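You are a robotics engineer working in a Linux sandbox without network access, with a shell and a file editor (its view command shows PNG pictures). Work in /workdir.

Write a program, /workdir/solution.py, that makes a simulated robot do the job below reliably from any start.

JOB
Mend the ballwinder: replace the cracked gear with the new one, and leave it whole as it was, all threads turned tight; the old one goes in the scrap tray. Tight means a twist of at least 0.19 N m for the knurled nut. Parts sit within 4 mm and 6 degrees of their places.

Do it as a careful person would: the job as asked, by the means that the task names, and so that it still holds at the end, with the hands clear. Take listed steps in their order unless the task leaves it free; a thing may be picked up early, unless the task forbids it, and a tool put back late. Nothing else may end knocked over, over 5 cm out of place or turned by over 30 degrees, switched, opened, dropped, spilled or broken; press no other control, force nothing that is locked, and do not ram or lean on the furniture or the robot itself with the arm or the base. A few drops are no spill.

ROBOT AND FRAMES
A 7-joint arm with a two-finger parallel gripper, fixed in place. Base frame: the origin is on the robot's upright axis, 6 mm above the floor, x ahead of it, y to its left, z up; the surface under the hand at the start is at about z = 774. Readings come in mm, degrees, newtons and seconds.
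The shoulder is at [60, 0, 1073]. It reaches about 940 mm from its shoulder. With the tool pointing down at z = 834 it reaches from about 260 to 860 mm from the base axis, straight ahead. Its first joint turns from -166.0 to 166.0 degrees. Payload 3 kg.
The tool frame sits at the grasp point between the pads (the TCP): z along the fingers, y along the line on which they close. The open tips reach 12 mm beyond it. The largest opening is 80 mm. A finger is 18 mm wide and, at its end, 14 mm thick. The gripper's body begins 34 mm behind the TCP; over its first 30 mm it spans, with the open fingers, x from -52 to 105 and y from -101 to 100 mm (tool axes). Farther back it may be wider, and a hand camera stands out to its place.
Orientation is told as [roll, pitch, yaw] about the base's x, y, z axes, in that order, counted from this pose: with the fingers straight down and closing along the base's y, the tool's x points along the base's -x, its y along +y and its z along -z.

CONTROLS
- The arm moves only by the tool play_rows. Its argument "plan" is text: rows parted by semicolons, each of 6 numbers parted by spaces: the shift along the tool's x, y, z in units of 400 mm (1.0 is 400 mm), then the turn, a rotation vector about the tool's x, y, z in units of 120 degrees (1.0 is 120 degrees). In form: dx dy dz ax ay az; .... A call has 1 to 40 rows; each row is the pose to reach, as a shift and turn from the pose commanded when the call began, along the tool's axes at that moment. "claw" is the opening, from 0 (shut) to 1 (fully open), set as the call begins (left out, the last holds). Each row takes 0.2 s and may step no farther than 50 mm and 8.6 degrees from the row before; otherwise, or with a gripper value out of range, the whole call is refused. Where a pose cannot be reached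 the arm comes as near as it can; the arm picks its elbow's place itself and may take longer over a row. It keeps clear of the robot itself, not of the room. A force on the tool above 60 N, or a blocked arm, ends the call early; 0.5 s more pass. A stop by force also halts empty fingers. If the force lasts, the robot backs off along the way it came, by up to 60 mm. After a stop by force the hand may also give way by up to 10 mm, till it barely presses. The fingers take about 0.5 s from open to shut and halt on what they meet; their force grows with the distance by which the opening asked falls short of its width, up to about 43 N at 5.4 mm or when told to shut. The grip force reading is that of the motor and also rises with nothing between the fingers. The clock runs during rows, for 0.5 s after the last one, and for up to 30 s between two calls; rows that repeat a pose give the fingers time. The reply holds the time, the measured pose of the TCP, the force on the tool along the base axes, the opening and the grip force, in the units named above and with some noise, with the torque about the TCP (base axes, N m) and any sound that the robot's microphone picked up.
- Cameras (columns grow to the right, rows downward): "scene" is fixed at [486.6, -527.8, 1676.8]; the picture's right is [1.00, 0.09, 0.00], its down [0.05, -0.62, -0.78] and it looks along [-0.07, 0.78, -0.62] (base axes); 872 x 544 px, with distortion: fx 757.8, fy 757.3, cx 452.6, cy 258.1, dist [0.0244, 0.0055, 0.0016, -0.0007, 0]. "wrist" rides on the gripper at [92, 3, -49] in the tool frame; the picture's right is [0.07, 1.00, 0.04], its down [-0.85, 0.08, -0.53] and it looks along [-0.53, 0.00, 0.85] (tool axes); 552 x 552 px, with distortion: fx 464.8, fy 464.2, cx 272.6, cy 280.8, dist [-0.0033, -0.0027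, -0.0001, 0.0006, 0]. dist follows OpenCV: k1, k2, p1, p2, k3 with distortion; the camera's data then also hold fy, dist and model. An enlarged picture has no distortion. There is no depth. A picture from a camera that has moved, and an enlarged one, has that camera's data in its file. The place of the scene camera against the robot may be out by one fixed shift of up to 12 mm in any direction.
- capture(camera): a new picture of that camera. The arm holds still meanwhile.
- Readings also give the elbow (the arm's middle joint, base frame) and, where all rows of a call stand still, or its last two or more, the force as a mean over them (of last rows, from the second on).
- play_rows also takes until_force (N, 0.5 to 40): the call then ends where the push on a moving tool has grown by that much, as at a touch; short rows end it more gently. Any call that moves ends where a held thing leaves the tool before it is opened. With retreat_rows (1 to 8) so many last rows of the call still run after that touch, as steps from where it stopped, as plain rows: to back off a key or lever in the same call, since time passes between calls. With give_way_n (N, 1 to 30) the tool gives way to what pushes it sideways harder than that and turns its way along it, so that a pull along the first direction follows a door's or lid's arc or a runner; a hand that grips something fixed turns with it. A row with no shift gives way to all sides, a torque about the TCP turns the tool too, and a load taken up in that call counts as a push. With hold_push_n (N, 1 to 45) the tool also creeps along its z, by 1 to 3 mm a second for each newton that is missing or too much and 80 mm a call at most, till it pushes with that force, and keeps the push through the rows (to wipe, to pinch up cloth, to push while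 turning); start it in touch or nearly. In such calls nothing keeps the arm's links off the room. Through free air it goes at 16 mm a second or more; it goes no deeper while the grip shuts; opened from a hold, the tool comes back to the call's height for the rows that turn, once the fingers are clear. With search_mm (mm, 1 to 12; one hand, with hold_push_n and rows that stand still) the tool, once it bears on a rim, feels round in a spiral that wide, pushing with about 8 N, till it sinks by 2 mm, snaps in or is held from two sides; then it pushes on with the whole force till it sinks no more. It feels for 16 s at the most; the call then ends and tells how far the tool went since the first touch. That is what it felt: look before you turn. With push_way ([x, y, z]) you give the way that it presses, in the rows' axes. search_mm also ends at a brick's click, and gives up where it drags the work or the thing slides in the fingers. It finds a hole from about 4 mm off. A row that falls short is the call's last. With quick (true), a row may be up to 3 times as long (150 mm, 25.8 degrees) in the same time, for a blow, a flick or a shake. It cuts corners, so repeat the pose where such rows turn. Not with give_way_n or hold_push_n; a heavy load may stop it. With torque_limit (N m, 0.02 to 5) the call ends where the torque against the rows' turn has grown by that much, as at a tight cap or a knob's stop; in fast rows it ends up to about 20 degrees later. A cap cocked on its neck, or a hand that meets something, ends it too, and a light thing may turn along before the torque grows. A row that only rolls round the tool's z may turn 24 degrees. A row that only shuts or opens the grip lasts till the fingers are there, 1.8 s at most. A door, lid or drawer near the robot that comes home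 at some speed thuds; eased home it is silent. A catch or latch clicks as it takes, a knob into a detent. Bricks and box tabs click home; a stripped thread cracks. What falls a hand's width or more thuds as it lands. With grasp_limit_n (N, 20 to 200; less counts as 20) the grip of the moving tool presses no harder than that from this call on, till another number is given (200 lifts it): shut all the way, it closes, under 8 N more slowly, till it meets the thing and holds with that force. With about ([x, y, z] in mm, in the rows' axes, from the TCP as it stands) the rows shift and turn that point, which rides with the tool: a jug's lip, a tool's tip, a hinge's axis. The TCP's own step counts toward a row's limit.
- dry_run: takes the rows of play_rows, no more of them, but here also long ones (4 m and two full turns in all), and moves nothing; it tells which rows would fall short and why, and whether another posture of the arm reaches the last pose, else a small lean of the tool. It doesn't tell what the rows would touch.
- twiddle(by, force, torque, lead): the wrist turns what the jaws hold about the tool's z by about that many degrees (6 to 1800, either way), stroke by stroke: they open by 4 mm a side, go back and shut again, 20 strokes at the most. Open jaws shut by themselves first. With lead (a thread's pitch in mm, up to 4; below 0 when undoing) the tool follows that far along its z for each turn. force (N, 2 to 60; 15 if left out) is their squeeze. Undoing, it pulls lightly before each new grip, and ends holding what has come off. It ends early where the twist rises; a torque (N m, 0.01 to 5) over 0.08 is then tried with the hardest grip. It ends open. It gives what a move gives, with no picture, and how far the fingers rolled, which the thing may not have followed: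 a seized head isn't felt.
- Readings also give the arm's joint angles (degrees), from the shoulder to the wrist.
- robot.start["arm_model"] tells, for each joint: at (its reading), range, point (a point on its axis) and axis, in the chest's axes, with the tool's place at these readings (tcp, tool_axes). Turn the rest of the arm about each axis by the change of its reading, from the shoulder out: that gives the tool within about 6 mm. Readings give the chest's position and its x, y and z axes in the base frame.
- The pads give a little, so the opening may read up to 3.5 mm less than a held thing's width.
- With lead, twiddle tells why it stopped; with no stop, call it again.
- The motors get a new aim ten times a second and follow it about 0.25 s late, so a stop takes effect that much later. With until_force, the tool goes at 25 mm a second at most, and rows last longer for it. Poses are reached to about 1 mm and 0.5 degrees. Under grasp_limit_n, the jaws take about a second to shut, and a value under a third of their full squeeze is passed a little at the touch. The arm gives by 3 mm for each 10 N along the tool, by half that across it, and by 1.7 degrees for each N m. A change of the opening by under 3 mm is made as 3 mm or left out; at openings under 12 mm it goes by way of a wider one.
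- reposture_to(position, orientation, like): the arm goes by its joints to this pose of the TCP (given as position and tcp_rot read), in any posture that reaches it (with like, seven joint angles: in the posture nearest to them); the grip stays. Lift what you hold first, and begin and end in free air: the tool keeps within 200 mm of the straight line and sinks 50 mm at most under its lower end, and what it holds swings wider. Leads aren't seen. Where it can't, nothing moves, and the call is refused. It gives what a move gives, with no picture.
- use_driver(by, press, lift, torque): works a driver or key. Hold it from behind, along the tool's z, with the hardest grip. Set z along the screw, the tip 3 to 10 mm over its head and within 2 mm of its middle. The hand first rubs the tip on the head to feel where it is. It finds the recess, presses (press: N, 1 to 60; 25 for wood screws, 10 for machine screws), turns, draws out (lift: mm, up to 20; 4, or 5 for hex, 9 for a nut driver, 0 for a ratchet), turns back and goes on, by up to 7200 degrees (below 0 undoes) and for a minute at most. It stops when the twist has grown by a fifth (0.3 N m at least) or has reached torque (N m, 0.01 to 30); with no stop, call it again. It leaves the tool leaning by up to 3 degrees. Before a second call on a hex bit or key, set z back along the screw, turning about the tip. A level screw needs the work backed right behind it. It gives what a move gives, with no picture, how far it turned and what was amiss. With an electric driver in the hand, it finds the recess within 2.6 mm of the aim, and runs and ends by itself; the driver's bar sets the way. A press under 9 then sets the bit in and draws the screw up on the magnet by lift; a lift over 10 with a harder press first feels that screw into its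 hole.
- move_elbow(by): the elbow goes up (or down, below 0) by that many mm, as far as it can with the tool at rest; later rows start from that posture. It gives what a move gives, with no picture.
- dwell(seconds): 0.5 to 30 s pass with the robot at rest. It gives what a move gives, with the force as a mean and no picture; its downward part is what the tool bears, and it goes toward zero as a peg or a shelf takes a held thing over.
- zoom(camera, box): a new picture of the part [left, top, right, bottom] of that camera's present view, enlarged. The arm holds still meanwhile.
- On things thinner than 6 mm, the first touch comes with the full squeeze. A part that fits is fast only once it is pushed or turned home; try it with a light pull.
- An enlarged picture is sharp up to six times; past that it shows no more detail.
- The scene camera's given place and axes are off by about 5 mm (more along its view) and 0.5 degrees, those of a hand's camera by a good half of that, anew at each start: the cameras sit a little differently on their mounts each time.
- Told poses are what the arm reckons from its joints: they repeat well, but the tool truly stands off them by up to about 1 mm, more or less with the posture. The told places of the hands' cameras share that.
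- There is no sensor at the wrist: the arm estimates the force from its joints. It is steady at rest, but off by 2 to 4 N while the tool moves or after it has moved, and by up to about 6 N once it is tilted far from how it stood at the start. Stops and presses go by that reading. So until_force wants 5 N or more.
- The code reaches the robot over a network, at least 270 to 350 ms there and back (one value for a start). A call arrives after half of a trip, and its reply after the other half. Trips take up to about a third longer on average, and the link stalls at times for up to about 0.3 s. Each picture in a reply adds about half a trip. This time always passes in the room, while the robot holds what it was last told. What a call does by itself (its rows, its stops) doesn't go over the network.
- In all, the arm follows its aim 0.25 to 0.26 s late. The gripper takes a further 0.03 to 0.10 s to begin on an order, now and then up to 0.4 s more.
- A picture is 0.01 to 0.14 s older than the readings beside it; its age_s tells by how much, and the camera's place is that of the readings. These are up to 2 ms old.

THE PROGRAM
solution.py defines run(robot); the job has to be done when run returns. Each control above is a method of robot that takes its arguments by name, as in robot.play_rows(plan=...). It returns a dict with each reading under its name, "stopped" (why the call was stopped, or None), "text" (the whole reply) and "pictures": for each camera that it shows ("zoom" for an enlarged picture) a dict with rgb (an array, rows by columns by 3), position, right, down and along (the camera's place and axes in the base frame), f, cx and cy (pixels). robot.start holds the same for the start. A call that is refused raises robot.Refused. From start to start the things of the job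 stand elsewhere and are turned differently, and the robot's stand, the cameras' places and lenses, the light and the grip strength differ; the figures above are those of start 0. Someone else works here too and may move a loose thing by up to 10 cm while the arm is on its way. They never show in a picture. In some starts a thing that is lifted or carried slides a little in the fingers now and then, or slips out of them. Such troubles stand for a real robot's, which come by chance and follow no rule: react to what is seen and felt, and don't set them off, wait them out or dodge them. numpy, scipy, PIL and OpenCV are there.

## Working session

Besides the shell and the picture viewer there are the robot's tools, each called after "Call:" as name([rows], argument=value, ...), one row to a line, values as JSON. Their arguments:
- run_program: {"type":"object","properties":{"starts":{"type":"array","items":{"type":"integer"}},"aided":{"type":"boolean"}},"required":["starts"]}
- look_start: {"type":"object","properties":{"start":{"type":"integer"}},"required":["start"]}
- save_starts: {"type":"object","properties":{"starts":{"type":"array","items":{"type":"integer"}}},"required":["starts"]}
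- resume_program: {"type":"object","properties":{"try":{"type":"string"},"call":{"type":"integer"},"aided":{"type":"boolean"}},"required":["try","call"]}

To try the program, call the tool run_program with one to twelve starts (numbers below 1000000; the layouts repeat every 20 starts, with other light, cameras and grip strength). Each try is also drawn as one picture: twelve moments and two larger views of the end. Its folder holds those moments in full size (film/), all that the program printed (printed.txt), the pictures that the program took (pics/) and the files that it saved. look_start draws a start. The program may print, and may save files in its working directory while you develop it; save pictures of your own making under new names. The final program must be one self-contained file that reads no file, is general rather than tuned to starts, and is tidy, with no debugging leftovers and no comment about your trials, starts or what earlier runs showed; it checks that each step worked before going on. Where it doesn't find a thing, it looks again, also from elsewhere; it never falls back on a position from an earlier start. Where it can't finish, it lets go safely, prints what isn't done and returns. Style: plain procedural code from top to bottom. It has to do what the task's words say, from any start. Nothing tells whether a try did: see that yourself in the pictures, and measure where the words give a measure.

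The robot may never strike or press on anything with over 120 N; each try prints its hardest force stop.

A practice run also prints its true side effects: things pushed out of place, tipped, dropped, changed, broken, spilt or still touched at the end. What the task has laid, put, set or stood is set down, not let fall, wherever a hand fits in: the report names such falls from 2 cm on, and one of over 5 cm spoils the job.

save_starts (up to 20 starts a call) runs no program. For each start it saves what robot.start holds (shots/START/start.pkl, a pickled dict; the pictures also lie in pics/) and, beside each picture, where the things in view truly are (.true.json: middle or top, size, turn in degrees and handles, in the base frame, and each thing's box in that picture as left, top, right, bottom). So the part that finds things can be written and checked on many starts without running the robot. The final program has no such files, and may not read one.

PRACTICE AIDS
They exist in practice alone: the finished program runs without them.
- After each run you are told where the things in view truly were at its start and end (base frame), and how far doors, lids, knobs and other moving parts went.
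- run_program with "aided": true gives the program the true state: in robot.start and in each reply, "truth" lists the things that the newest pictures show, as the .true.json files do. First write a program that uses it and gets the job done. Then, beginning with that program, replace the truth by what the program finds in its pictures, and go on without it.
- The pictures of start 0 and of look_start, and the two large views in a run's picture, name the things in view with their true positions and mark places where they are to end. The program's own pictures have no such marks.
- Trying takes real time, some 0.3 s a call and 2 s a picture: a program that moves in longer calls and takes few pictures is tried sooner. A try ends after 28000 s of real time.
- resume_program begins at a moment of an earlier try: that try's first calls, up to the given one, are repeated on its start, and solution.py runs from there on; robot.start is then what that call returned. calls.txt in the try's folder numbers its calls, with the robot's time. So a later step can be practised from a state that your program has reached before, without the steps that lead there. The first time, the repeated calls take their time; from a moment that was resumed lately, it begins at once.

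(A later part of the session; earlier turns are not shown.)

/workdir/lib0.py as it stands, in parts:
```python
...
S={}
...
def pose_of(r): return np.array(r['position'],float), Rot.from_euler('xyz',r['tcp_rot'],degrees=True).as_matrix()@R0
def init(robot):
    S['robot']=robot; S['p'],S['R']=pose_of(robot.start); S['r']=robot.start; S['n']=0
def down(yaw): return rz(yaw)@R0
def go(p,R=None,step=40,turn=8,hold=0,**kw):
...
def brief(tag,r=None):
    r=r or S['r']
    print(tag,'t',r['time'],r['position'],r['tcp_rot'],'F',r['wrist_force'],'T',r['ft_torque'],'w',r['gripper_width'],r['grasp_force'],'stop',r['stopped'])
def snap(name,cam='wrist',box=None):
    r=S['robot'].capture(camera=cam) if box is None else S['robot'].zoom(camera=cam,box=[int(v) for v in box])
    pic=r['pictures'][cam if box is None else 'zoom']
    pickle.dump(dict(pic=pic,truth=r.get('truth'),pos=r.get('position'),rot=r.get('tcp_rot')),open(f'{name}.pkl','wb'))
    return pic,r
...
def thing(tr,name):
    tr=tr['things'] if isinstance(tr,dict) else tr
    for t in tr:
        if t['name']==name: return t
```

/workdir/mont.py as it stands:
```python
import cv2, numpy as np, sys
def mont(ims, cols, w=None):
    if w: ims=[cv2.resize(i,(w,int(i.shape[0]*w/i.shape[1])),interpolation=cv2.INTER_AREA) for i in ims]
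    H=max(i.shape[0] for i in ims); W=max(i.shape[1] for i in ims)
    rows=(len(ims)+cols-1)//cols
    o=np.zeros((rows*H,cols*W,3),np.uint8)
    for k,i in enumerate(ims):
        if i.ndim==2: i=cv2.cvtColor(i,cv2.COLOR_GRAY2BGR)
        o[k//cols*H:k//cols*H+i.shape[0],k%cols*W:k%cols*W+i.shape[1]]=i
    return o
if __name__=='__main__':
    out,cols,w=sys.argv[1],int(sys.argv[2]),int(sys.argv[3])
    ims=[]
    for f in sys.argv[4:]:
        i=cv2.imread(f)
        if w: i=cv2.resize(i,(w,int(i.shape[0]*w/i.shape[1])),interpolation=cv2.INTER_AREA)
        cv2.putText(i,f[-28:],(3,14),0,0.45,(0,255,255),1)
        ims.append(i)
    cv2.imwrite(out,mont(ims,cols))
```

Call:
run_program(starts=[18], aided=true)

```text
start 18: the program ran to its end; ended at 16 s after 14 calls; force stops 0; side effects: none; picture: runs/002_start18/film.png
truly, at the start (base frame, mm): ballwinder base middle [572.0, -105.0, 838.0], turned -79.0 degrees; large gear middle [561.0, -45.0, 839.0], turned -79.0 degrees; new gear middle [510.0, -293.0, 807.0], turned 141.0 degrees; gear cover middle [570.0, -93.0, 843.0], turned -79.0 degrees; winding spool middle [580.0, -141.0, 879.0], turned -79.0 degrees; crank middle [556.0, -23.0, 875.0], turned 101.0 degrees; knurled nut middle [561.0, -45.0, 875.0], turned -79.0 degrees; scrap top [627.0, 117.0, 800.0], turned 171.0 degrees; purple project board middle [576.0, -124.0, 784.0], turned -89.0 degrees; scrap tray middle [627.0, 117.0, 806.0], turned 171.0 degrees
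truly, at the end (base frame, mm): ballwinder base middle [572.0, -105.0, 838.0], turned -79.0 degrees; large gear middle [561.0, -45.0, 839.0], turned -79.0 degrees; new gear middle [510.0, -293.0, 807.0], turned 141.0 degrees; gear cover middle [570.0, -93.0, 843.0], turned -79.0 degrees; winding spool middle [580.0, -141.0, 879.0], turned -79.0 degrees; crank middle [556.0, -23.0, 875.0], turned 101.0 degrees; knurled nut middle [561.0, -45.0, 875.0], turned -79.0 degrees; scrap top [627.0, 117.0, 800.0], turned 171.0 degrees; purple project board middle [576.0, -124.0, 784.0], turned -89.0 degrees; scrap tray middle [627.0, 117.0, 806.0], turned 171.0 degrees; ballwinder leaflet middle [868.0, 17.0, 904.0], turned -89.0 degrees; tape measure middle [771.0, -326.0, 805.0], turned -178.0 degrees; starch bottle middle [909.0, -263.0, 884.0], turned -140.0 degrees; starch bottle trigger middle [932.0, -243.0, 952.0], turned to -0.0 degrees (shut 0.0, open 20.0); spare bobbin middle [651.0, -493.0, 777.0], turned -125.0 degrees; spare bobbin middle [564.0, -502.0, 777.0], turned -65.0 degrees
truly, parts that move: starch bottle trigger turns from 0 (shut) to 20 (open) degrees: -0 at the start, -0 to -0 on the way, -0 at the end
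 [-6.3, -12.7, -7.8, 134.7, -1.9, 58.1, -23.9]
elbow: [69.1, -11.9, 1399.0]
joints allow a turn about the tool's z of: [150.0, -190.0]
chest position: [0.1, -0.0, 1073.2]
chest axes: [[1.0, 0.0, 0.0001], [0.0, 1.0, 0.0], [-0.0001, 0.0, 1.0]]
dict_keys(['stopped', 'text', 'time', 'position', 'tcp_rot', 'wrist_force', 'ft_torque', 'gripper_width', 'grasp_force', 'joint angles', 'elbow', "joints allow a turn about the tool's z of", 'chest position', 'chest axes', 'truth', 'pictures'])
taken
time: 5.8
position: [572.3, -105.3, 957.0]
tcp_rot: [0.1, 0.2, 10.7]
wrist_force: [-1.5, -0.4, -0.8]
ft_torque: [0.13, -0.24, 0.0]
gripper_width: 80.1
grasp_force: 0.0
joint angles: [-4.9, 4.8, -6.8, 130.9, 0.8, 44.6, -22.8]
elbow: [167.0, -19.1, 1381.1]
joints allow a turn about the tool's z of: [140.0, -180.0]
chest position: [0.1, -0.0, 1073.2]
chest axes: [[1.0, 0.0, 0.0001], [0.0, 1.0, 0.0], [-0.0001, 0.0, 1.0]]
dict_keys(['stopped', 'text', 'time', 'position', 'tcp_rot', 'wrist_force', 'ft_torque', 'gripper_width', 'grasp_force', 'joint angles', 'elbow', "joints allow a turn about the tool's z of", 'chest position', 'chest axes', 'truth', 'pictures'])
taken
time: 9.5
position: [572.1, -104.8, 967.2]
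tcp_rot: [0.0, 0.0, -79.2]
wrist_force: [-1.0, -0.2, -0.6]
ft_torque: [0.14, -0.32, 0.1]
gripper_width: 80.1
grasp_force: 0.1
joint angles: [-1.6, 3.6, -10.0, 130.7, 0.9, 45.7, 66.9]
elbow: [160.9, -17.0, 1383.0]
joints allow a turn about the tool's z of: [50.0, -270.0]
chest position: [0.2, -0.0, 1073.2]
chest axes: [[1.0, 0.0, 0.0], [0.0, 1.0, 0.0], [0.0, 0.0, 1.0]]
dict_keys(['stopped', 'text', 'time', 'position', 'tcp_rot', 'wrist_force', 'ft_torque', 'gripper_width', 'grasp_force', 'joint angles', 'elbow', "joints allow a turn about the tool's z of", 'chest position', 'chest axes', 'truth', 'pictures'])
taken
time: 15.1
position: [572.2, -104.9, 967.0]
tcp_rot: [0.1, -0.1, 91.1]
wrist_force: [-1.2, -0.3, -0.9]
ft_torque: [0.21, -0.31, -0.01]
gripper_width: 80.1
grasp_force: 0.0
joint angles: [-7.4, 3.7, -4.2, 130.6, 0.5, 45.8, -103.0]
elbow: [161.0, -19.1, 1382.9]
joints allow a turn about the tool's z of: [220.0, -100.0]
chest position: [0.2, -0.0, 1073.2]
chest axes: [[1.0, 0.0, 0.0], [0.0, 1.0, 0.0], [0.0, 0.0, 1.0]]
dict_keys(['stopped', 'text', 'time', 'position', 'tcp_rot', 'wrist_force', 'ft_torque', 'gripper_width', 'grasp_force', 'joint angles', 'elbow', "joints allow a turn about the tool's z of", 'chest position', 'chest axes', 'truth', 'pictures'])
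taken
```

```bash
cd /workdir; ls runs/002_start18 runs/002_start18/*/; cat runs/002_start18/calls.txt | cut -c1-200; head -c 3000 runs/002_start18/printed.txt; cd runs/002_start18; python3 -c "
import pickle,cv2,sys
sys.path.insert(0,'/workdir')
from mont import mont
L=lambda n: pickle.load(open(n+'.pkl','rb'))['pic']['rgb'][:,:,::-1].copy()
print(L('leaf1').shape)
cv2.imwrite('/workdir/v/a.png',mont([L(f'leaf{i}') for i in (1,2,3,4)],2))
cv2.imwrite('/workdir/v/b.png',mont([L(f'w{i}') for i in (0,1,2,3,'')],3))
"
```

```text
runs/002_start18:
calls.txt
film
film.png
leaf.pkl
leaf1.pkl
leaf2.pkl
leaf3.pkl
leaf4.pkl
pics
printed.txt
solution.py
w.pkl
w0.pkl
w1.pkl
w2.pkl
w3.pkl

runs/002_start18/film/:
00_0s.png
01_0s.png
02_6s.png
03_6s.png
04_6s.png
05_6s.png
06_15s.png
07_15s.png
08_15s.png
09_15s.png
10_16s.png
11_16s.png

runs/002_start18/pics/:
000_scene.json
000_scene.png
000_wrist.json
000_wrist.png
001_zoom.json
001_zoom.png
002_zoom.json
002_zoom.png
003_zoom.json
003_zoom.png
004_zoom.json
004_zoom.png
005_zoom.json
005_zoom.png
006_zoom.json
006_zoom.png
008_wrist.json
008_wrist.png
011_wrist.json
011_wrist.png
013_wrist.json
013_wrist.png
016_wrist.json
016_wrist.png
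1 0.2 s zoom
2 0.6 s zoom
3 1.1 s zoom
4 1.5 s zoom
5 2.0 s zoom
6 2.4 s zoom
7 4.0 s play_rows
8 4.3 s capture
9 5.8 s play_rows
10 6.1 s capture
11 9.5 s play_rows
12 9.8 s capture
13 15.1 s play_rows
14 15.4 s capture
[{'name': 'ballwinder base', 'centre': [572.0, -105.0, 838.0], 'size': [219.0, 93.0, 82.0], 'yaw': -79.0, 'tilt': 0, 'foot_top_z': [797.0, 879.0]}, {'name': 'large gear', 'centre': [561.0, -45.0, 839.0], 'size': [72.0, 72.0, 55.0], 'yaw': -79.0, 'tilt': 0, 'foot_top_z': [812.0, 867.0]}, {'name': 'new gear', 'centre': [510.0, -293.0, 807.0], 'size': [52.0, 52.0, 21.0], 'yaw': 141.0, 'tilt': 0, 'foot_top_z': [797.0, 818.0]}, {'name': 'gear cover', 'centre': [570.0, -93.0, 843.0], 'size': [183.0, 86.0, 16.0], 'yaw': -79.0, 'tilt': 0, 'foot_top_z': [835.0, 851.0]}, {'name': 'winding spool', 'centre': [580.0, -141.0, 879.0], 'size': [55.0, 55.0, 80.0], 'yaw': -79.0, 'tilt': 0, 'foot_top_z': [839.0, 919.0]}, {'name': 'crank', 'centre': [556.0, -23.0, 875.0], 'size': [71.0, 25.0, 36.0], 'yaw': 101.0, 'tilt': 0, 'foot_top_z': [857.0, 893.0]}, {'name': 'knurled nut', 'centre': [561.0, -45.0, 875.0], 'size': [27.0, 27.0, 18.0], 'yaw': -79.0, 'tilt': 0, 'foot_top_z': [867.0, 884.0]}, {'name': 'scrap', 'top': [627.0, 117.0, 800.0], 'size': [85.0, 85.0], 'yaw': 171.0}, {'name': 'purple project board', 'centre': [576.0, -124.0, 784.0], 'size': [596.0, 219.0, 25.0], 'yaw': -89.0, 'tilt': 0, 'foot_top_z': [772.0, 797.0]}, {'name': 'scrap tray', 'centre': [627.0, 117.0, 806.0], 'size': [91.0, 91.0, 20.0], 'yaw': 171.0, 'tilt': 0, 'foot_top_z': [797.0, 816.0]}]
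time: 4.0
position: [512.9, -116.7, 1057.1]
tcp_rot: [0.2, 0.2, 10.9]
wrist_force: [-1.3, -0.2, 0.2]
ft_torque: [-0.03, -0.21, -0.06]
gripper_width: 80.1
grasp_force: 0.1
joint angles: [-6.3, -12.7, -7.8, 134.7, -1.9, 58.1, -23.9]
elbow: [69.1, -11.9, 1399.0]
joints allow a turn about the tool's z of: [150.0, -190.0]
chest position: [0.1, -0.0, 1073.2]
chest axes: [[1.0, 0.0, 0.0001], [0.0, 1.0, 0.0], [-0.0001, 0.0, 1.0]]
dict_keys(['stopped', 'text', 'time', 'position', 'tcp_rot', 'wrist_force', 'ft_torque', 'gripper_width', 'grasp_force', 'joint angles', 'elbow', "joints allow a turn about the tool's z of", 'chest position', 'chest axes', 'truth', 'pictures'])
taken
time: 5.8
position: [572.3, -105.3, 957.0]
tcp_rot: [0.1, 0.2, 10.7]
wrist_force: [-1.5, -0.4, -0.8]
ft_torque: [0.13, -0.24, 0.0]
gripper_width: 80.1
grasp_force: 0.0
joint angles: [-4.9, 4.8, -6.8, 130.9, 0.8, 44.6, -22.8]
elbow: [167.0, -19.1, 1381.1]
joints allow a turn about the tool's z of: [140.0, -180.0]
chest position: [0.1, -0.0, 1073.2]
chest axes: [[1.0, 0.0, 0.0001], [0.0, 1.0, 0.0], [-0.0001, 0.0, 1.0]]
dict_keys(['stopped', 'text', 'time', 'position', 'tcp_rot', 'wrist_force', 'ft_torque', 'gripper_width', 'grasp_force', 'joint angles', 'elbow', "joints allow a turn about the tool's z of", 'chest position', 'chest axes', 'truth', 'pictures'])
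taken
time: 9.5
position: [572.1, -104.8, 967.2]
tcp_rot: [0.0, 0.0, -79.2]
wrist_force: [-1.0, -0.2, -0.6]
ft_torque: [0.14, -0.32, 0.1]
gripper_width: 80.1
grasp_force: 0.1
joint angles: [-1.6, 3.6, -10.0, 130.7, 0.9, 45.7, 66.9]
elbow: [160.9, -17.0, 1383.0]
joints allow a turn about the(545, 872, 3)
```

View /workdir/v/a.png

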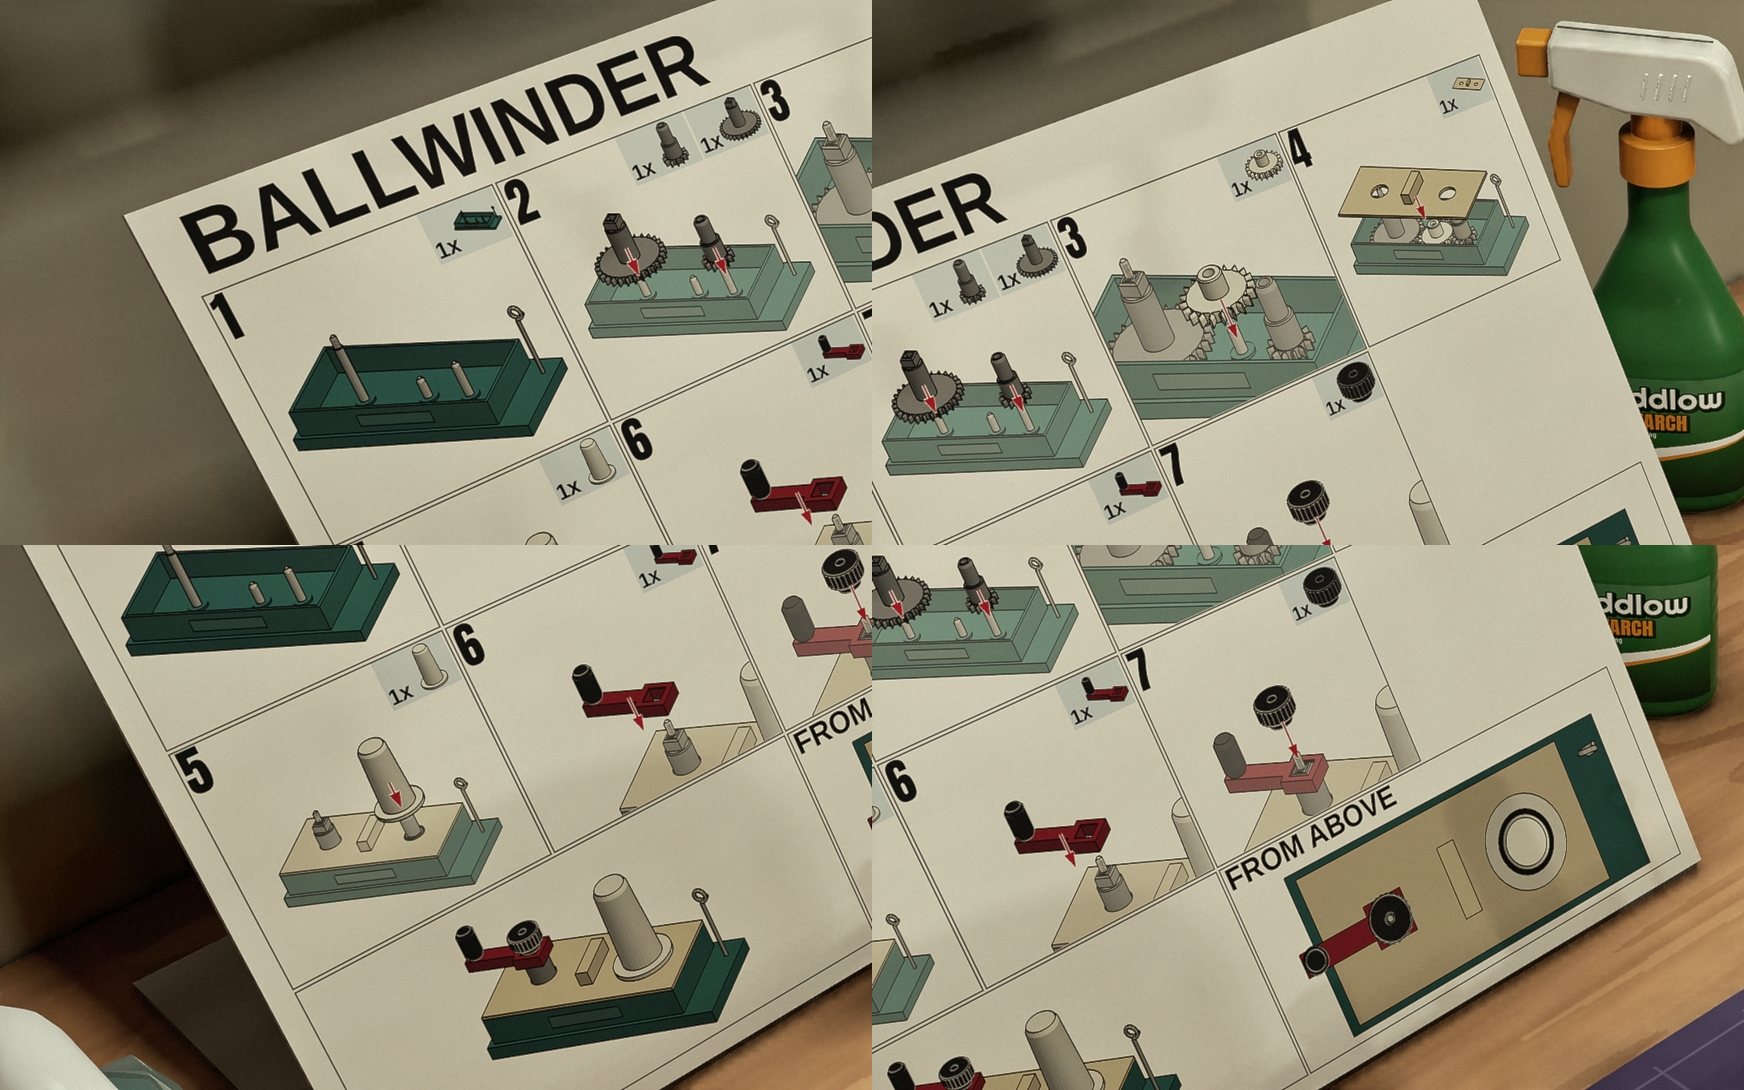

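View /workdir/v/b.png

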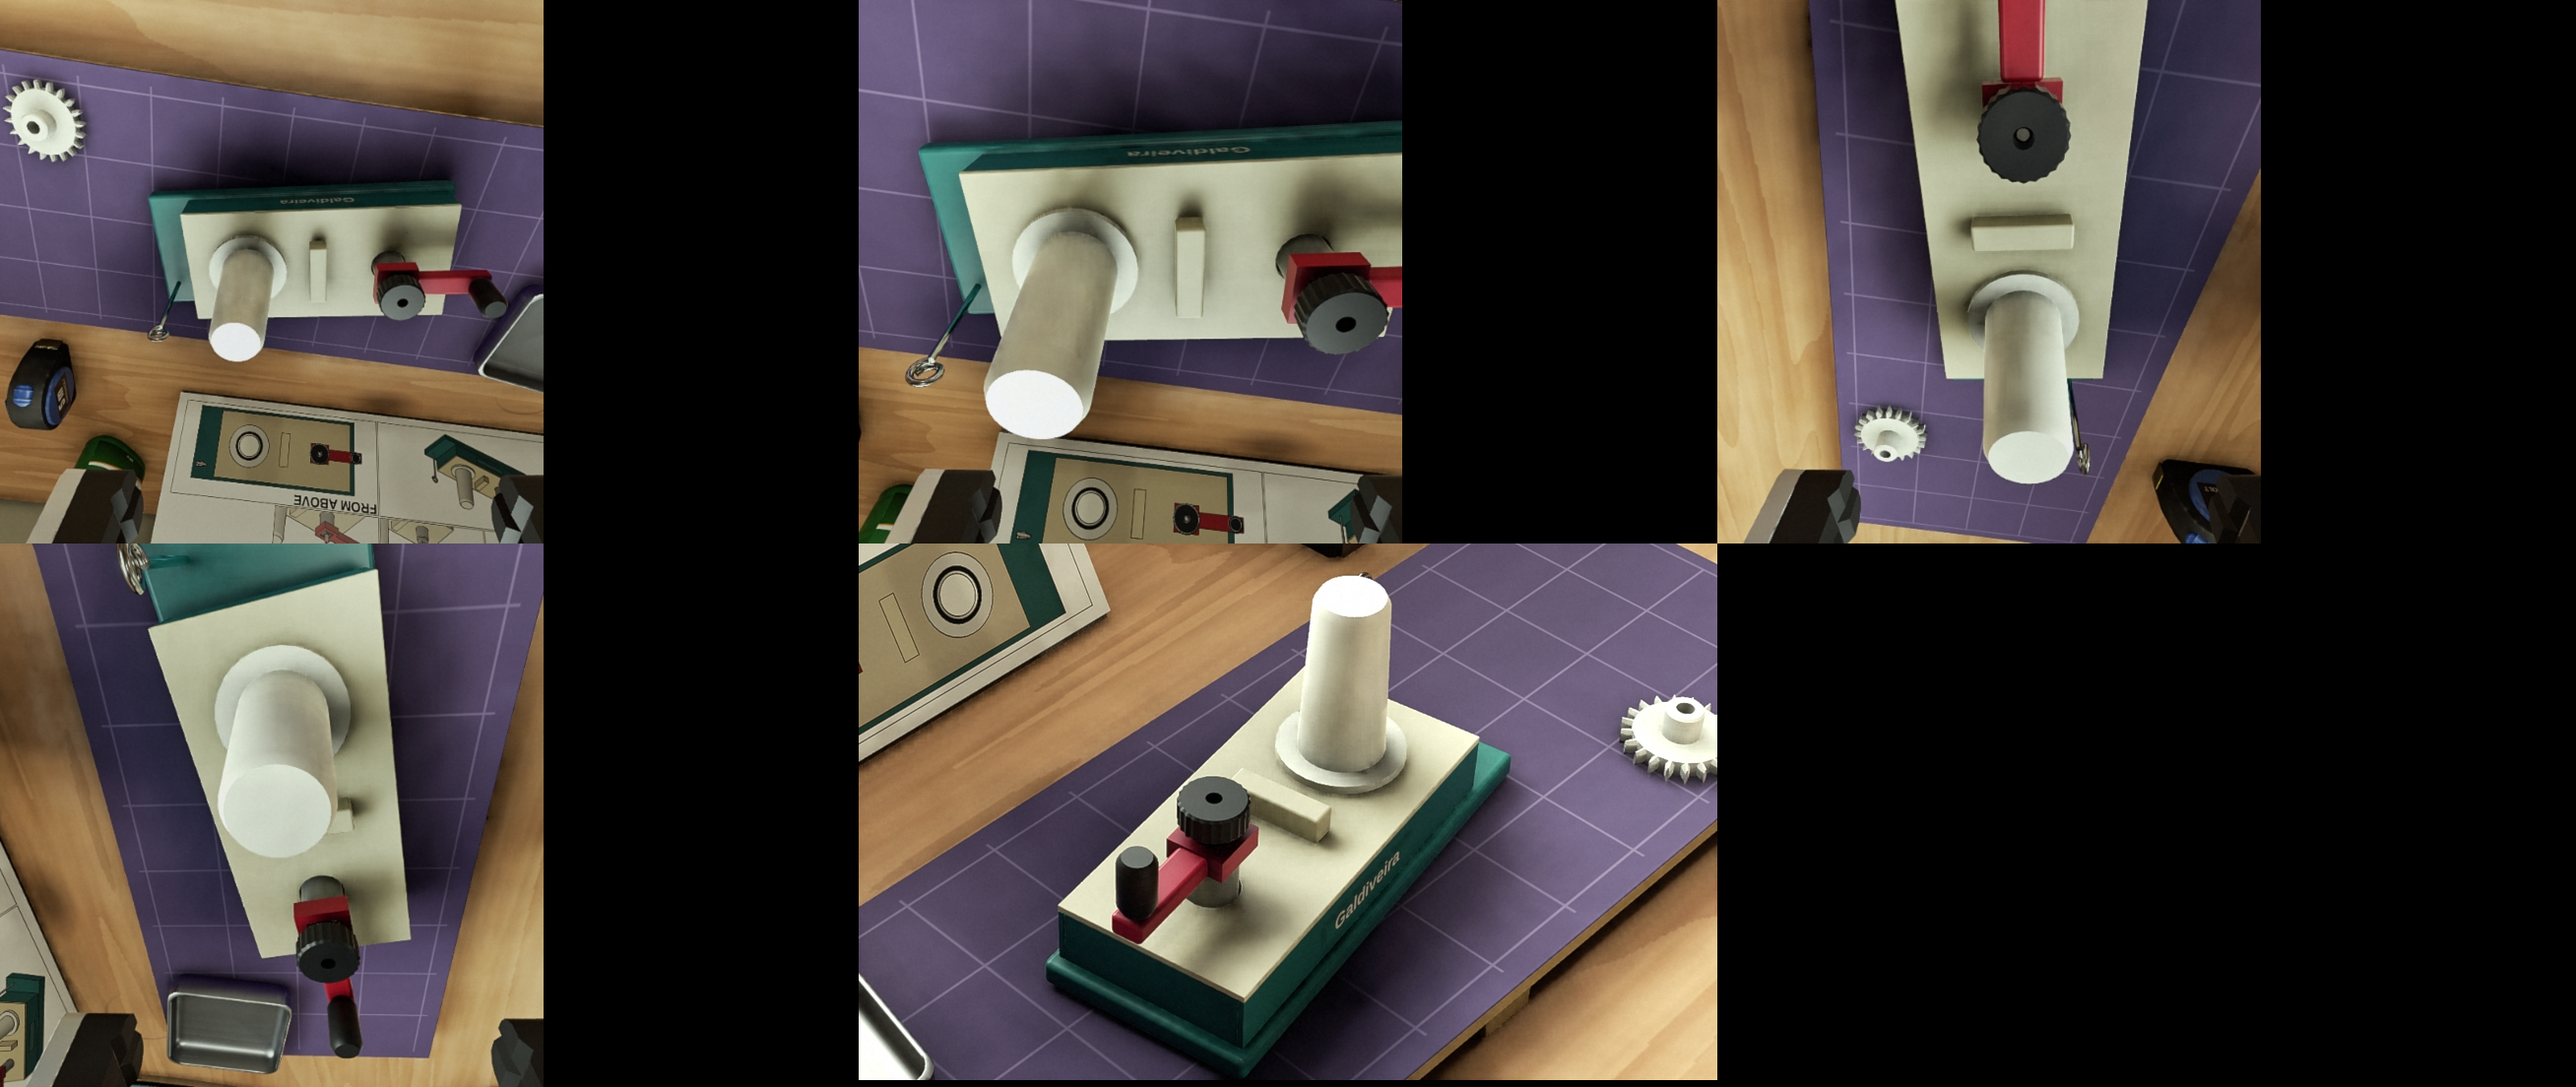

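```bash
cd /workdir; cat lib0.py > solution.py; cat >> solution.py <<'E'
def claw(w,**kw):
    return go(S['p'],hold=2,claw=w/80,**kw)
def extra(r):
    print('   >>',[l for l in r['text'].split('\n') if l.split(':')[0] not in ('time','position','tcp_rot','wrist_force','ft_torque','gripper_width','grasp_force','elbow','chest position','chest axes')])
Z=np.array([0,0,1.])
def put(xy,z,w,hi):
    go([xy[0],xy[1],S['p'][2]]); go([xy[0],xy[1],z+8]); brief('above')
    r=go([xy[0],xy[1],z-5],step=2,until_force=6); brief('down'); extra(r)
    claw(w); brief('open'); go([xy[0],xy[1],hi])
def run(robot):
    init(robot)
    tr=robot.start['truth']
    b=thing(tr,'ballwinder base'); yaw=b['yaw']; c=np.array(b['centre']); z0=c[2]=b['foot_top_z'][0]
    zt=z0-25
    sp=np.array(thing(tr,'winding spool')['centre']); sp[2]=z0
    nu=np.array(thing(tr,'knurled nut')['centre']); nu[2]=z0
    co=np.array(thing(tr,'gear cover')['centre']); co[2]=z0
    go(sp+160*Z,down(yaw+90)); go(sp+105*Z); snap('sp0'); extra(claw(0)); brief('grip'); snap('sp1')
    for i in range(4):
        r=go(S['p']+5*Z,step=2,hold=2); brief('pull'); extra(r)
    go(sp+175*Z); snap('sp2')
    put([390,-290],zt+105-42,80,z0+160)
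    go(nu+160*Z); go(nu+85*Z,claw=0.6); snap('n0'); claw(0); brief('grip'); snap('n1')
    r=robot.twiddle(by=-1800,force=30,lead=-1.0); brief('tw',r); extra(r)
    S['p'],S['R']=pose_of(r); snap('n2')
    print(thing(r['truth'],'knurled nut'),thing(r['truth'],'crank'))
E
```

```text
(no output)
```

Call:
run_program(starts=[18], aided=true)

```text
start 18: the program ran to its end; ended at 97 s after 23 calls; force stops 0; side effects: the hand isn't clear of ww crank; picture: runs/003_start18/film.png
truly, at the start (base frame, mm): ballwinder base middle [572.0, -105.0, 838.0], turned -79.0 degrees; large gear middle [561.0, -45.0, 839.0], turned -79.0 degrees; new gear middle [510.0, -293.0, 807.0], turned 141.0 degrees; gear cover middle [570.0, -93.0, 843.0], turned -79.0 degrees; winding spool middle [580.0, -141.0, 879.0], turned -79.0 degrees; crank middle [556.0, -23.0, 875.0], turned 101.0 degrees; knurled nut middle [561.0, -45.0, 875.0], turned -79.0 degrees; scrap top [627.0, 117.0, 800.0], turned 171.0 degrees; purple project board middle [576.0, -124.0, 784.0], turned -89.0 degrees; scrap tray middle [627.0, 117.0, 806.0], turned 171.0 degrees
truly, at the end (base frame, mm): ballwinder base middle [572.0, -105.0, 838.0], turned -79.0 degrees; large gear middle [560.0, -45.0, 839.0], turned -79.0 degrees; small gear middle [580.0, -141.0, 838.0], turned -79.0 degrees; new gear middle [510.0, -293.0, 807.0], turned 141.0 degrees; gear cover middle [570.0, -93.0, 843.0], turned -79.0 degrees; winding spool middle [389.0, -289.0, 812.0], turned -79.0 degrees; crank middle [556.0, -20.0, 873.0], turned 101.0 degrees; knurled nut middle [560.0, -45.0, 878.0], turned 102.0 degrees; scrap top [627.0, 117.0, 800.0], turned 171.0 degrees; purple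 project board middle [576.0, -124.0, 784.0], turned -89.0 degrees; scrap tray middle [627.0, 117.0, 806.0], turned 171.0 degrees; ballwinder leaflet middle [868.0, 17.0, 904.0], turned -89.0 degrees; iron heat dial middle [721.0, 303.0, 851.0], turned to 0.0 degrees (shut 0.0, open 270.0); iron middle [706.0, 302.0, 847.0], turned 1.0 degrees; starch bottle middle [909.0, -263.0, 884.0], turned -140.0 degrees; starch bottle trigger middle [932.0, -243.0, 952.0], turned to -0.0 degrees (shut 0.0, open 20.0)
truly, parts that move: starch bottle trigger turns from 0 (shut) to 20 (open) degrees: -0 at the start, -0 to -0 on the way, -0 at the end; iron heat dial turns from 0 (shut) to 270 (open) degrees: 0 at the start, 0 to 0 on the way, 0 at the end
1, 0.4, -1.8] T [0.05, -0.16, 0.02] w 32.0 48.1 stop None
   >> ['mean force: [-1.12, 0.35, -1.77]', 'joint angles: [-8.0, 12.5, -7.1, 129.3, 2.6, 38.5, -28.0]', "joints allow a turn about the tool's z of: [150.0, -190.0]"]
pull t 9.4 [579.8, -140.8, 911.6] [0.1, 0.1, 11.0] F [-1.4, 0.4, -1.7] T [0.14, -0.12, -0.03] w 32.0 48.0 stop None
   >> ['mean force: [-1.4, 0.42, -1.72]', 'joint angles: [-8.0, 11.9, -7.2, 129.2, 2.5, 39.2, -27.9]', "joints allow a turn about the tool's z of: [150.0, -190.0]"]
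pull t 11.2 [579.8, -141.0, 916.6] [0.2, 0.1, 11.0] F [-1.4, -0.3, -1.3] T [0.1, -0.18, -0.02] w 32.0 48.0 stop None
   >> ['mean force: [-1.4, -0.29, -1.35]', 'joint angles: [-8.0, 11.4, -7.2, 129.1, 2.3, 39.9, -27.8]', "joints allow a turn about the tool's z of: [150.0, -190.0]"]
pull t 13.0 [579.6, -141.1, 922.0] [0.2, 0.1, 11.0] F [-1.3, 0.0, -1.2] T [0.04, -0.29, 0.01] w 32.0 48.1 stop None
   >> ['mean force: [-1.27, 0.0, -1.23]', 'joint angles: [-8.0, 10.7, -7.2, 129.0, 2.2, 40.6, -27.7]', "joints allow a turn about the tool's z of: [150.0, -180.0]"]
above t 18.5 [389.7, -289.6, 842.9] [0.0, 0.0, 11.0] F [-1.2, -0.7, -1.7] T [0.16, -0.14, -0.13] w 32.0 48.5 stop None
down t 20.7 [389.8, -289.6, 833.9] [0.1, 0.1, 11.0] F [-1.8, -0.4, 0.0] T [0.03, -0.15, 0.06] w 32.0 47.7 stop stopped in row 7: the force on the tool changed by as much as was asked; the commanded pose now lies on the row's line, as far along as the tool got
   >> ['joint angles: [-20.5, 10.7, -19.1, 148.7, 9.5, 21.6, -59.1]', "joints allow a turn about the tool's z of: [210.0, -160.0]", "stopped in row 7: the force on the tool changed by as much as was asked; the commanded pose now lies on the row's line, as far along as the tool got"]
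open t 22.5 [389.8, -289.6, 833.9] [0.1, 0.1, 11.0] F [-1.6, -0.3, -0.9] T [0.0, -0.15, 0.06] w 80.1 0.0 stop None
grip t 31.3 [560.9, -45.1, 882.8] [0.1, 0.1, 11.0] F [-1.0, 0.5, -1.5] T [-0.01, -0.05, 0.04] w 26.4 47.9 stop None
tw t 96.3 [561.1, -45.0, 885.4] [0.4, 0.5, -168.8] F [-1.6, -0.2, 0.0] T [0.04, -0.03, -0.05] w 41.7 0.0 stop None
   >> ['mean force: [-1.62, -0.15, -0.01]', 'joint angles: [-24.1, 10.5, 18.5, 137.2, -6.6, 32.3, -191.5]', 'fingers rolled: -900.0', 'strokes: 6']
{'name': 'knurled nut', 'centre': [560.0, -45.0, 878.0], 'size': [27.0, 27.0, 18.0], 'yaw': 102.0, 'tilt': 0, 'foot_top_z': [869.0, 887.0]} {'name': 'crank', 'centre': [556.0, -20.0, 873.0], 'size': [71.0, 25.0, 36.0], 'yaw': 101.0, 'tilt': 8, 'foot_top_z': [850.0, 896.0]}
```

```bash
cd /workdir; cat > pk.py <<'E'
import pickle,cv2,sys
from mont import mont
d=sys.argv[1]; cols=int(sys.argv[2]); w=int(sys.argv[3])
ims=[]
for n in sys.argv[4:]:
    i=pickle.load(open(f'{d}/{n}.pkl','rb'))['pic']['rgb'][:,:,::-1].copy()
    if w: i=cv2.resize(i,(w,int(i.shape[0]*w/i.shape[1])),interpolation=cv2.INTER_AREA)
    cv2.putText(i,n,(3,14),0,0.5,(0,255,255),1); ims.append(i)
cv2.imwrite('/workdir/v/a.png',mont(ims,cols))
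E
python3 pk.py runs/003_start18 3 400 sp0 sp1 sp2 n0 n1 n2; head -5 runs/003_start18/printed.txt
```

```text
   >> ['mean force: [-0.97, 0.89, -1.37]', 'joint angles: [-8.1, 13.0, -7.1, 129.3, 2.7, 37.9, -28.1]', "joints allow a turn about the tool's z of: [150.0, -190.0]"]
grip t 5.3 [579.9, -140.9, 902.0] [0.2, 0.1, 11.0] F [-0.9, 0.9, -1.3] T [-0.04, -0.11, 0.19] w 32.0 47.4 stop None
pull t 7.6 [579.5, -141.1, 906.5] [0.2, 0.1, 11.0] F [-1.1, 0.4, -1.8] T [0.05, -0.16, 0.02] w 32.0 48.1 stop None
   >> ['mean force: [-1.12, 0.35, -1.77]', 'joint angles: [-8.0, 12.5, -7.1, 129.3, 2.6, 38.5, -28.0]', "joints allow a turn about the tool's z of: [150.0, -190.0]"]
pull t 9.4 [579.8, -140.8, 911.6] [0.1, 0.1, 11.0] F [-1.4, 0.4, -1.7] T [0.14, -0.12, -0.03] w 32.0 48.0 stop None
```

View /workdir/v/a.png

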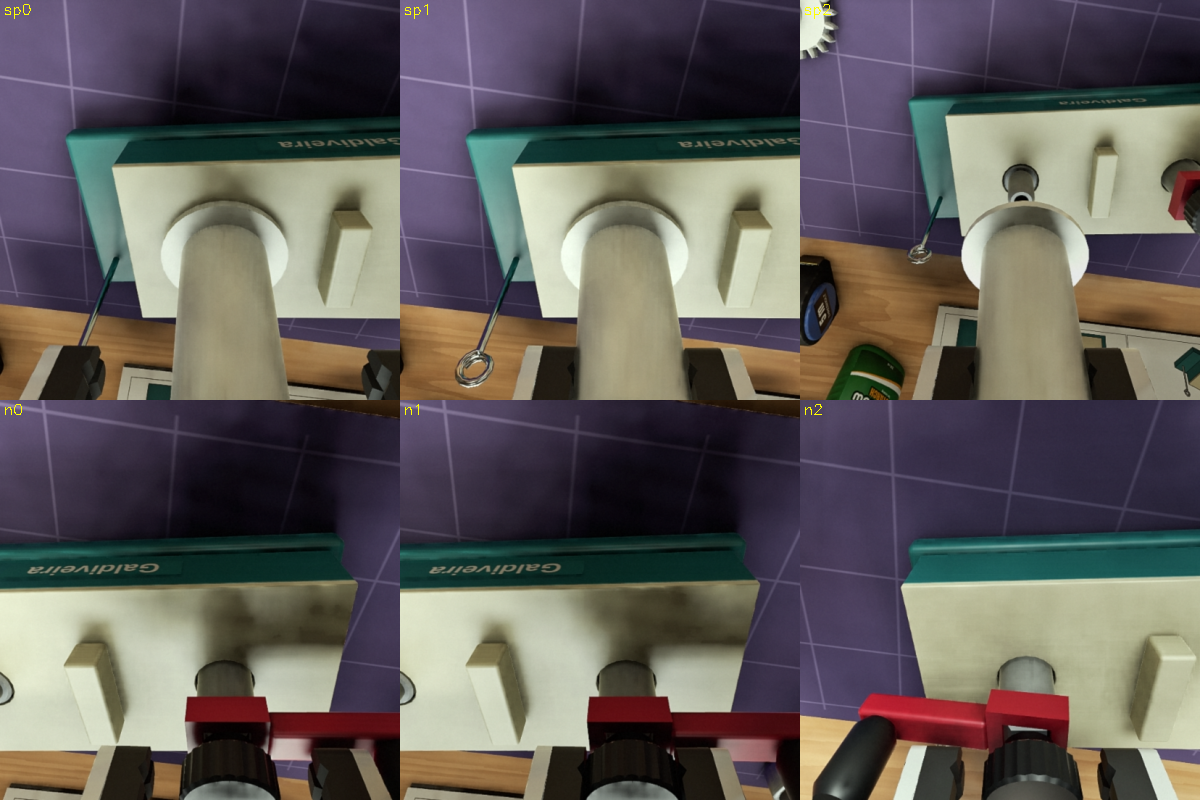

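View /workdir/runs/003_start18/film.png

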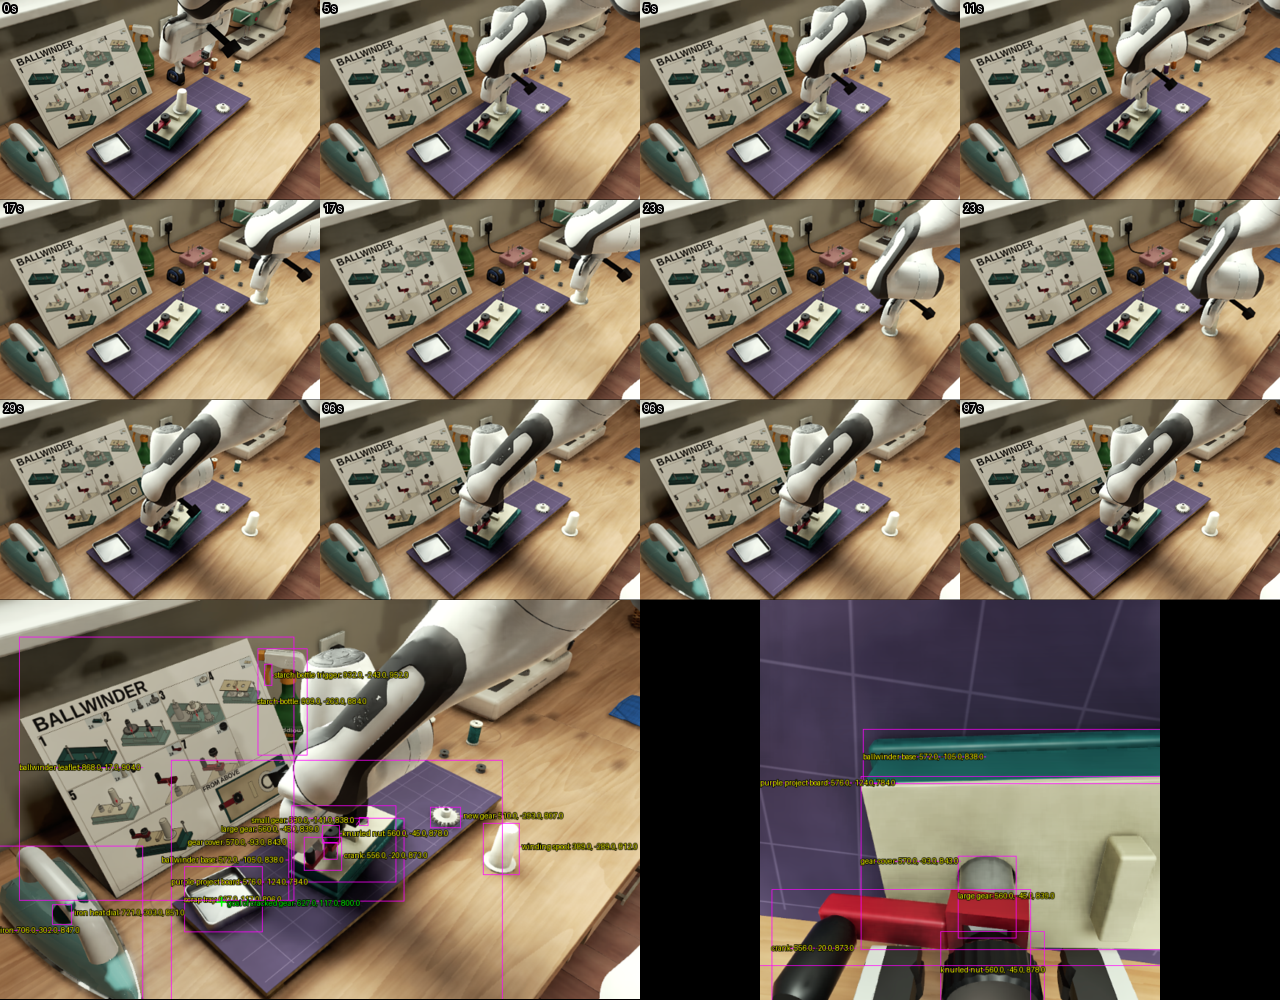

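```bash
cd /workdir; cat >> lib0.py <<'E'
def claw(w,**kw):
    return go(S['p'],hold=2,claw=w/80,**kw)
def extra(r):
    print('   >>',[l for l in r['text'].split('\n') if l.split(':')[0] not in ('time','position','tcp_rot','wrist_force','ft_torque','gripper_width','grasp_force','elbow','chest position','chest axes','joint angles',"joints allow a turn about the tool's z of") and l!=r['stopped']])
Z=np.array([0,0,1.])
def put(xy,z,w,hi):
    go([xy[0],xy[1],S['p'][2]]); go([xy[0],xy[1],z+8]); brief('above')
    r=go([xy[0],xy[1],z-5],step=2,until_force=6); brief('down'); extra(r)
    claw(w); brief('open'); go([xy[0],xy[1],hi])
def show(r,*names):
    for n in names:
        t=thing(r['truth'],n)
        if t: print('      ',n,t['centre'],t['size'],t['yaw'],t['tilt'],t['foot_top_z'])
E
sed -i "s/'stop',r\['stopped'\])/'stop',(r['stopped'] or '')[:70])/" lib0.py
cat lib0.py > solution.py; cat >> solution.py <<'E'
def run(robot):
    init(robot)
    p=S['p'].copy(); p[:2]=[560.7,-45]
    go(p,down(11))
    for k in range(30):
        go(p,down(-35),turn=20)
        claw(0); brief('g')
        p=p+0.25*Z
        go(p,down(55),turn=10); brief('t')
        r=go(p+2*Z,hold=3); brief('pull'); extra(r)
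        if r['position'][2]>p[2]+1.6 and r['wrist_force'][2]>-3:
            r=go(p+5*Z,hold=3); brief('pull5')
            if r['wrist_force'][2]>-4: break
        go(p)
        claw(35)
    _,r=snap('n3'); show(r,'knurled nut','crank')
    go(p+25*Z,down(11)); _,r=snap('n4'); show(r,'knurled nut','crank')
    print(k)
E
```

```text
(no output)
```

Call:
resume_program(try="003_start18", call=23, aided=true)

```text
start 18: the program ran to its end; ended at 410 s after 184 calls; force stops 0; side effects: the hand isn't clear of ww nut; picture: runs/004_start18/film.png
truly, at the start (base frame, mm): ballwinder base middle [572.0, -105.0, 838.0], turned -79.0 degrees; large gear middle [561.0, -45.0, 839.0], turned -79.0 degrees; new gear middle [510.0, -293.0, 807.0], turned 141.0 degrees; gear cover middle [570.0, -93.0, 843.0], turned -79.0 degrees; winding spool middle [580.0, -141.0, 879.0], turned -79.0 degrees; crank middle [556.0, -23.0, 875.0], turned 101.0 degrees; knurled nut middle [561.0, -45.0, 875.0], turned -79.0 degrees; scrap top [627.0, 117.0, 800.0], turned 171.0 degrees; purple project board middle [576.0, -124.0, 784.0], turned -89.0 degrees; scrap tray middle [627.0, 117.0, 806.0], turned 171.0 degrees
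truly, at the end (base frame, mm): ballwinder base middle [572.0, -103.0, 838.0], turned -79.0 degrees; large gear middle [560.0, -44.0, 839.0], turned -79.0 degrees; small gear middle [579.0, -139.0, 838.0], turned -79.0 degrees; new gear middle [510.0, -292.0, 807.0], turned 141.0 degrees; gear cover middle [570.0, -91.0, 843.0], turned -79.0 degrees; winding spool middle [389.0, -289.0, 812.0], turned -79.0 degrees; crank middle [556.0, -19.0, 873.0], turned 101.0 degrees; knurled nut middle [561.0, -43.0, 882.0], turned -130.0 degrees; scrap top [627.0, 117.0, 800.0], turned 171.0 degrees; purple project board middle [576.0, -124.0, 784.0], turned -89.0 degrees; scrap tray middle [627.0, 117.0, 806.0], turned 171.0 degrees; ballwinder leaflet middle [868.0, 17.0, 904.0], turned -89.0 degrees; tape measure middle [771.0, -326.0, 805.0], turned -178.0 degrees; iron heat dial middle [721.0, 303.0, 851.0], turned to 0.0 degrees (shut 0.0, open 270.0); iron middle [706.0, 302.0, 847.0], turned 1.0 degrees; starch bottle middle [909.0, -263.0, 884.0], turned -140.0 degrees
truly, parts that move: starch bottle trigger turns from 0 (shut) to 20 (open) degrees: -0 at the start, -0 to -0 on the way, -0 at the end; iron heat dial turns from 0 (shut) to 270 (open) degrees: 0 at the start, 0 to 0 on the way, 0 at the end
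350.9 [560.1, -43.9, 890.7] [0.6, -0.1, -107.6] F [0.9, -0.5, -1.2] T [0.12, 0.01, -0.17] w 24.5 48.1 stop 
pull t 352.5 [560.0, -44.0, 892.7] [0.6, -0.2, -107.7] F [0.9, -0.7, -1.7] T [0.16, 0.03, -0.23] w 24.5 48.1 stop 
   >> ['mean force: [0.87, -0.66, -1.72]']
g t 358.7 [560.5, -43.6, 890.6] [-0.1, 0.7, 162.3] F [0.5, -0.9, -1.1] T [0.04, -0.2, -0.11] w 24.5 48.1 stop 
t t 361.3 [560.5, -43.6, 890.9] [0.5, 0.2, -107.3] F [-2.0, 2.7, -0.7] T [-0.05, -0.12, 0.0] w 24.5 48.0 stop 
pull t 362.9 [560.4, -43.5, 892.8] [0.6, 0.1, -107.5] F [-1.0, 1.2, -1.6] T [-0.1, -0.14, -0.01] w 24.5 47.6 stop 
   >> ['mean force: [-1.19, 1.45, -1.64]']
g t 369.1 [560.3, -43.7, 890.5] [-0.1, 0.4, 162.3] F [-1.6, -0.6, -0.8] T [0.04, -0.29, -0.02] w 24.5 47.9 stop 
t t 371.8 [560.4, -43.9, 890.8] [0.6, 0.2, -107.5] F [0.1, 0.1, -0.6] T [0.07, 0.06, -0.03] w 24.5 48.1 stop 
pull t 373.4 [560.3, -44.1, 892.8] [0.6, 0.2, -107.6] F [0.7, 0.7, -1.3] T [-0.05, 0.08, 0.0] w 24.5 47.7 stop 
   >> ['mean force: [0.6, 0.64, -1.19]']
g t 379.6 [560.5, -43.4, 891.2] [-0.1, 0.9, 162.5] F [-0.5, -1.2, -0.4] T [0.15, -0.17, -0.05] w 24.5 47.9 stop 
t t 382.3 [560.2, -43.9, 891.5] [0.7, 0.2, -107.7] F [-0.4, 0.0, -0.6] T [-0.08, -0.13, 0.02] w 24.5 48.4 stop 
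pull t 383.9 [560.0, -43.6, 892.7] [0.7, 0.2, -107.8] F [-0.1, -0.7, -0.9] T [-0.11, -0.11, -0.03] w 24.5 47.9 stop 
   >> ['mean force: [-0.18, -0.59, -0.88]']
g t 389.7 [560.4, -43.5, 891.4] [-0.1, 0.7, 162.5] F [-1.1, 1.1, -0.9] T [-0.07, -0.13, -0.11] w 24.5 47.5 stop 
t t 392.3 [560.3, -43.7, 891.6] [0.6, 0.2, -107.4] F [-0.5, -0.1, -1.1] T [0.05, -0.06, -0.19] w 24.5 48.0 stop 
pull t 393.9 [560.3, -43.9, 893.4] [0.6, 0.1, -107.6] F [-0.7, -0.4, -1.6] T [0.01, -0.15, -0.21] w 24.5 48.1 stop 
   >> ['mean force: [-0.75, -0.51, -1.56]']
g t 399.7 [560.3, -43.8, 891.1] [0.0, 0.6, 162.6] F [-0.4, -1.2, -1.3] T [0.32, -0.21, 0.07] w 24.5 47.8 stop 
t t 402.3 [560.4, -43.8, 891.3] [0.8, 0.2, -107.8] F [-2.6, 1.3, 0.3] T [-0.03, -0.27, -0.02] w 24.5 48.2 stop 
pull t 403.9 [560.5, -43.8, 893.3] [0.7, 0.2, -107.4] F [-0.9, 0.3, -0.7] T [0.06, -0.27, -0.07] w 24.5 47.8 stop 
   >> ['mean force: [-0.93, 0.28, -0.66]']
       knurled nut [561.0, -43.0, 882.0] [27.0, 27.0, 18.0] -130.0 0 [873.0, 891.0]
       crank [556.0, -19.0, 873.0] [71.0, 25.0, 36.0] 101.0 9 [850.0, 896.0]
       knurled nut [561.0, -43.0, 882.0] [27.0, 27.0, 18.0] -130.0 0 [873.0, 891.0]
       crank [556.0, -19.0, 873.0] [71.0, 25.0, 36.0] 101.0 9 [850.0, 896.0]
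29
```

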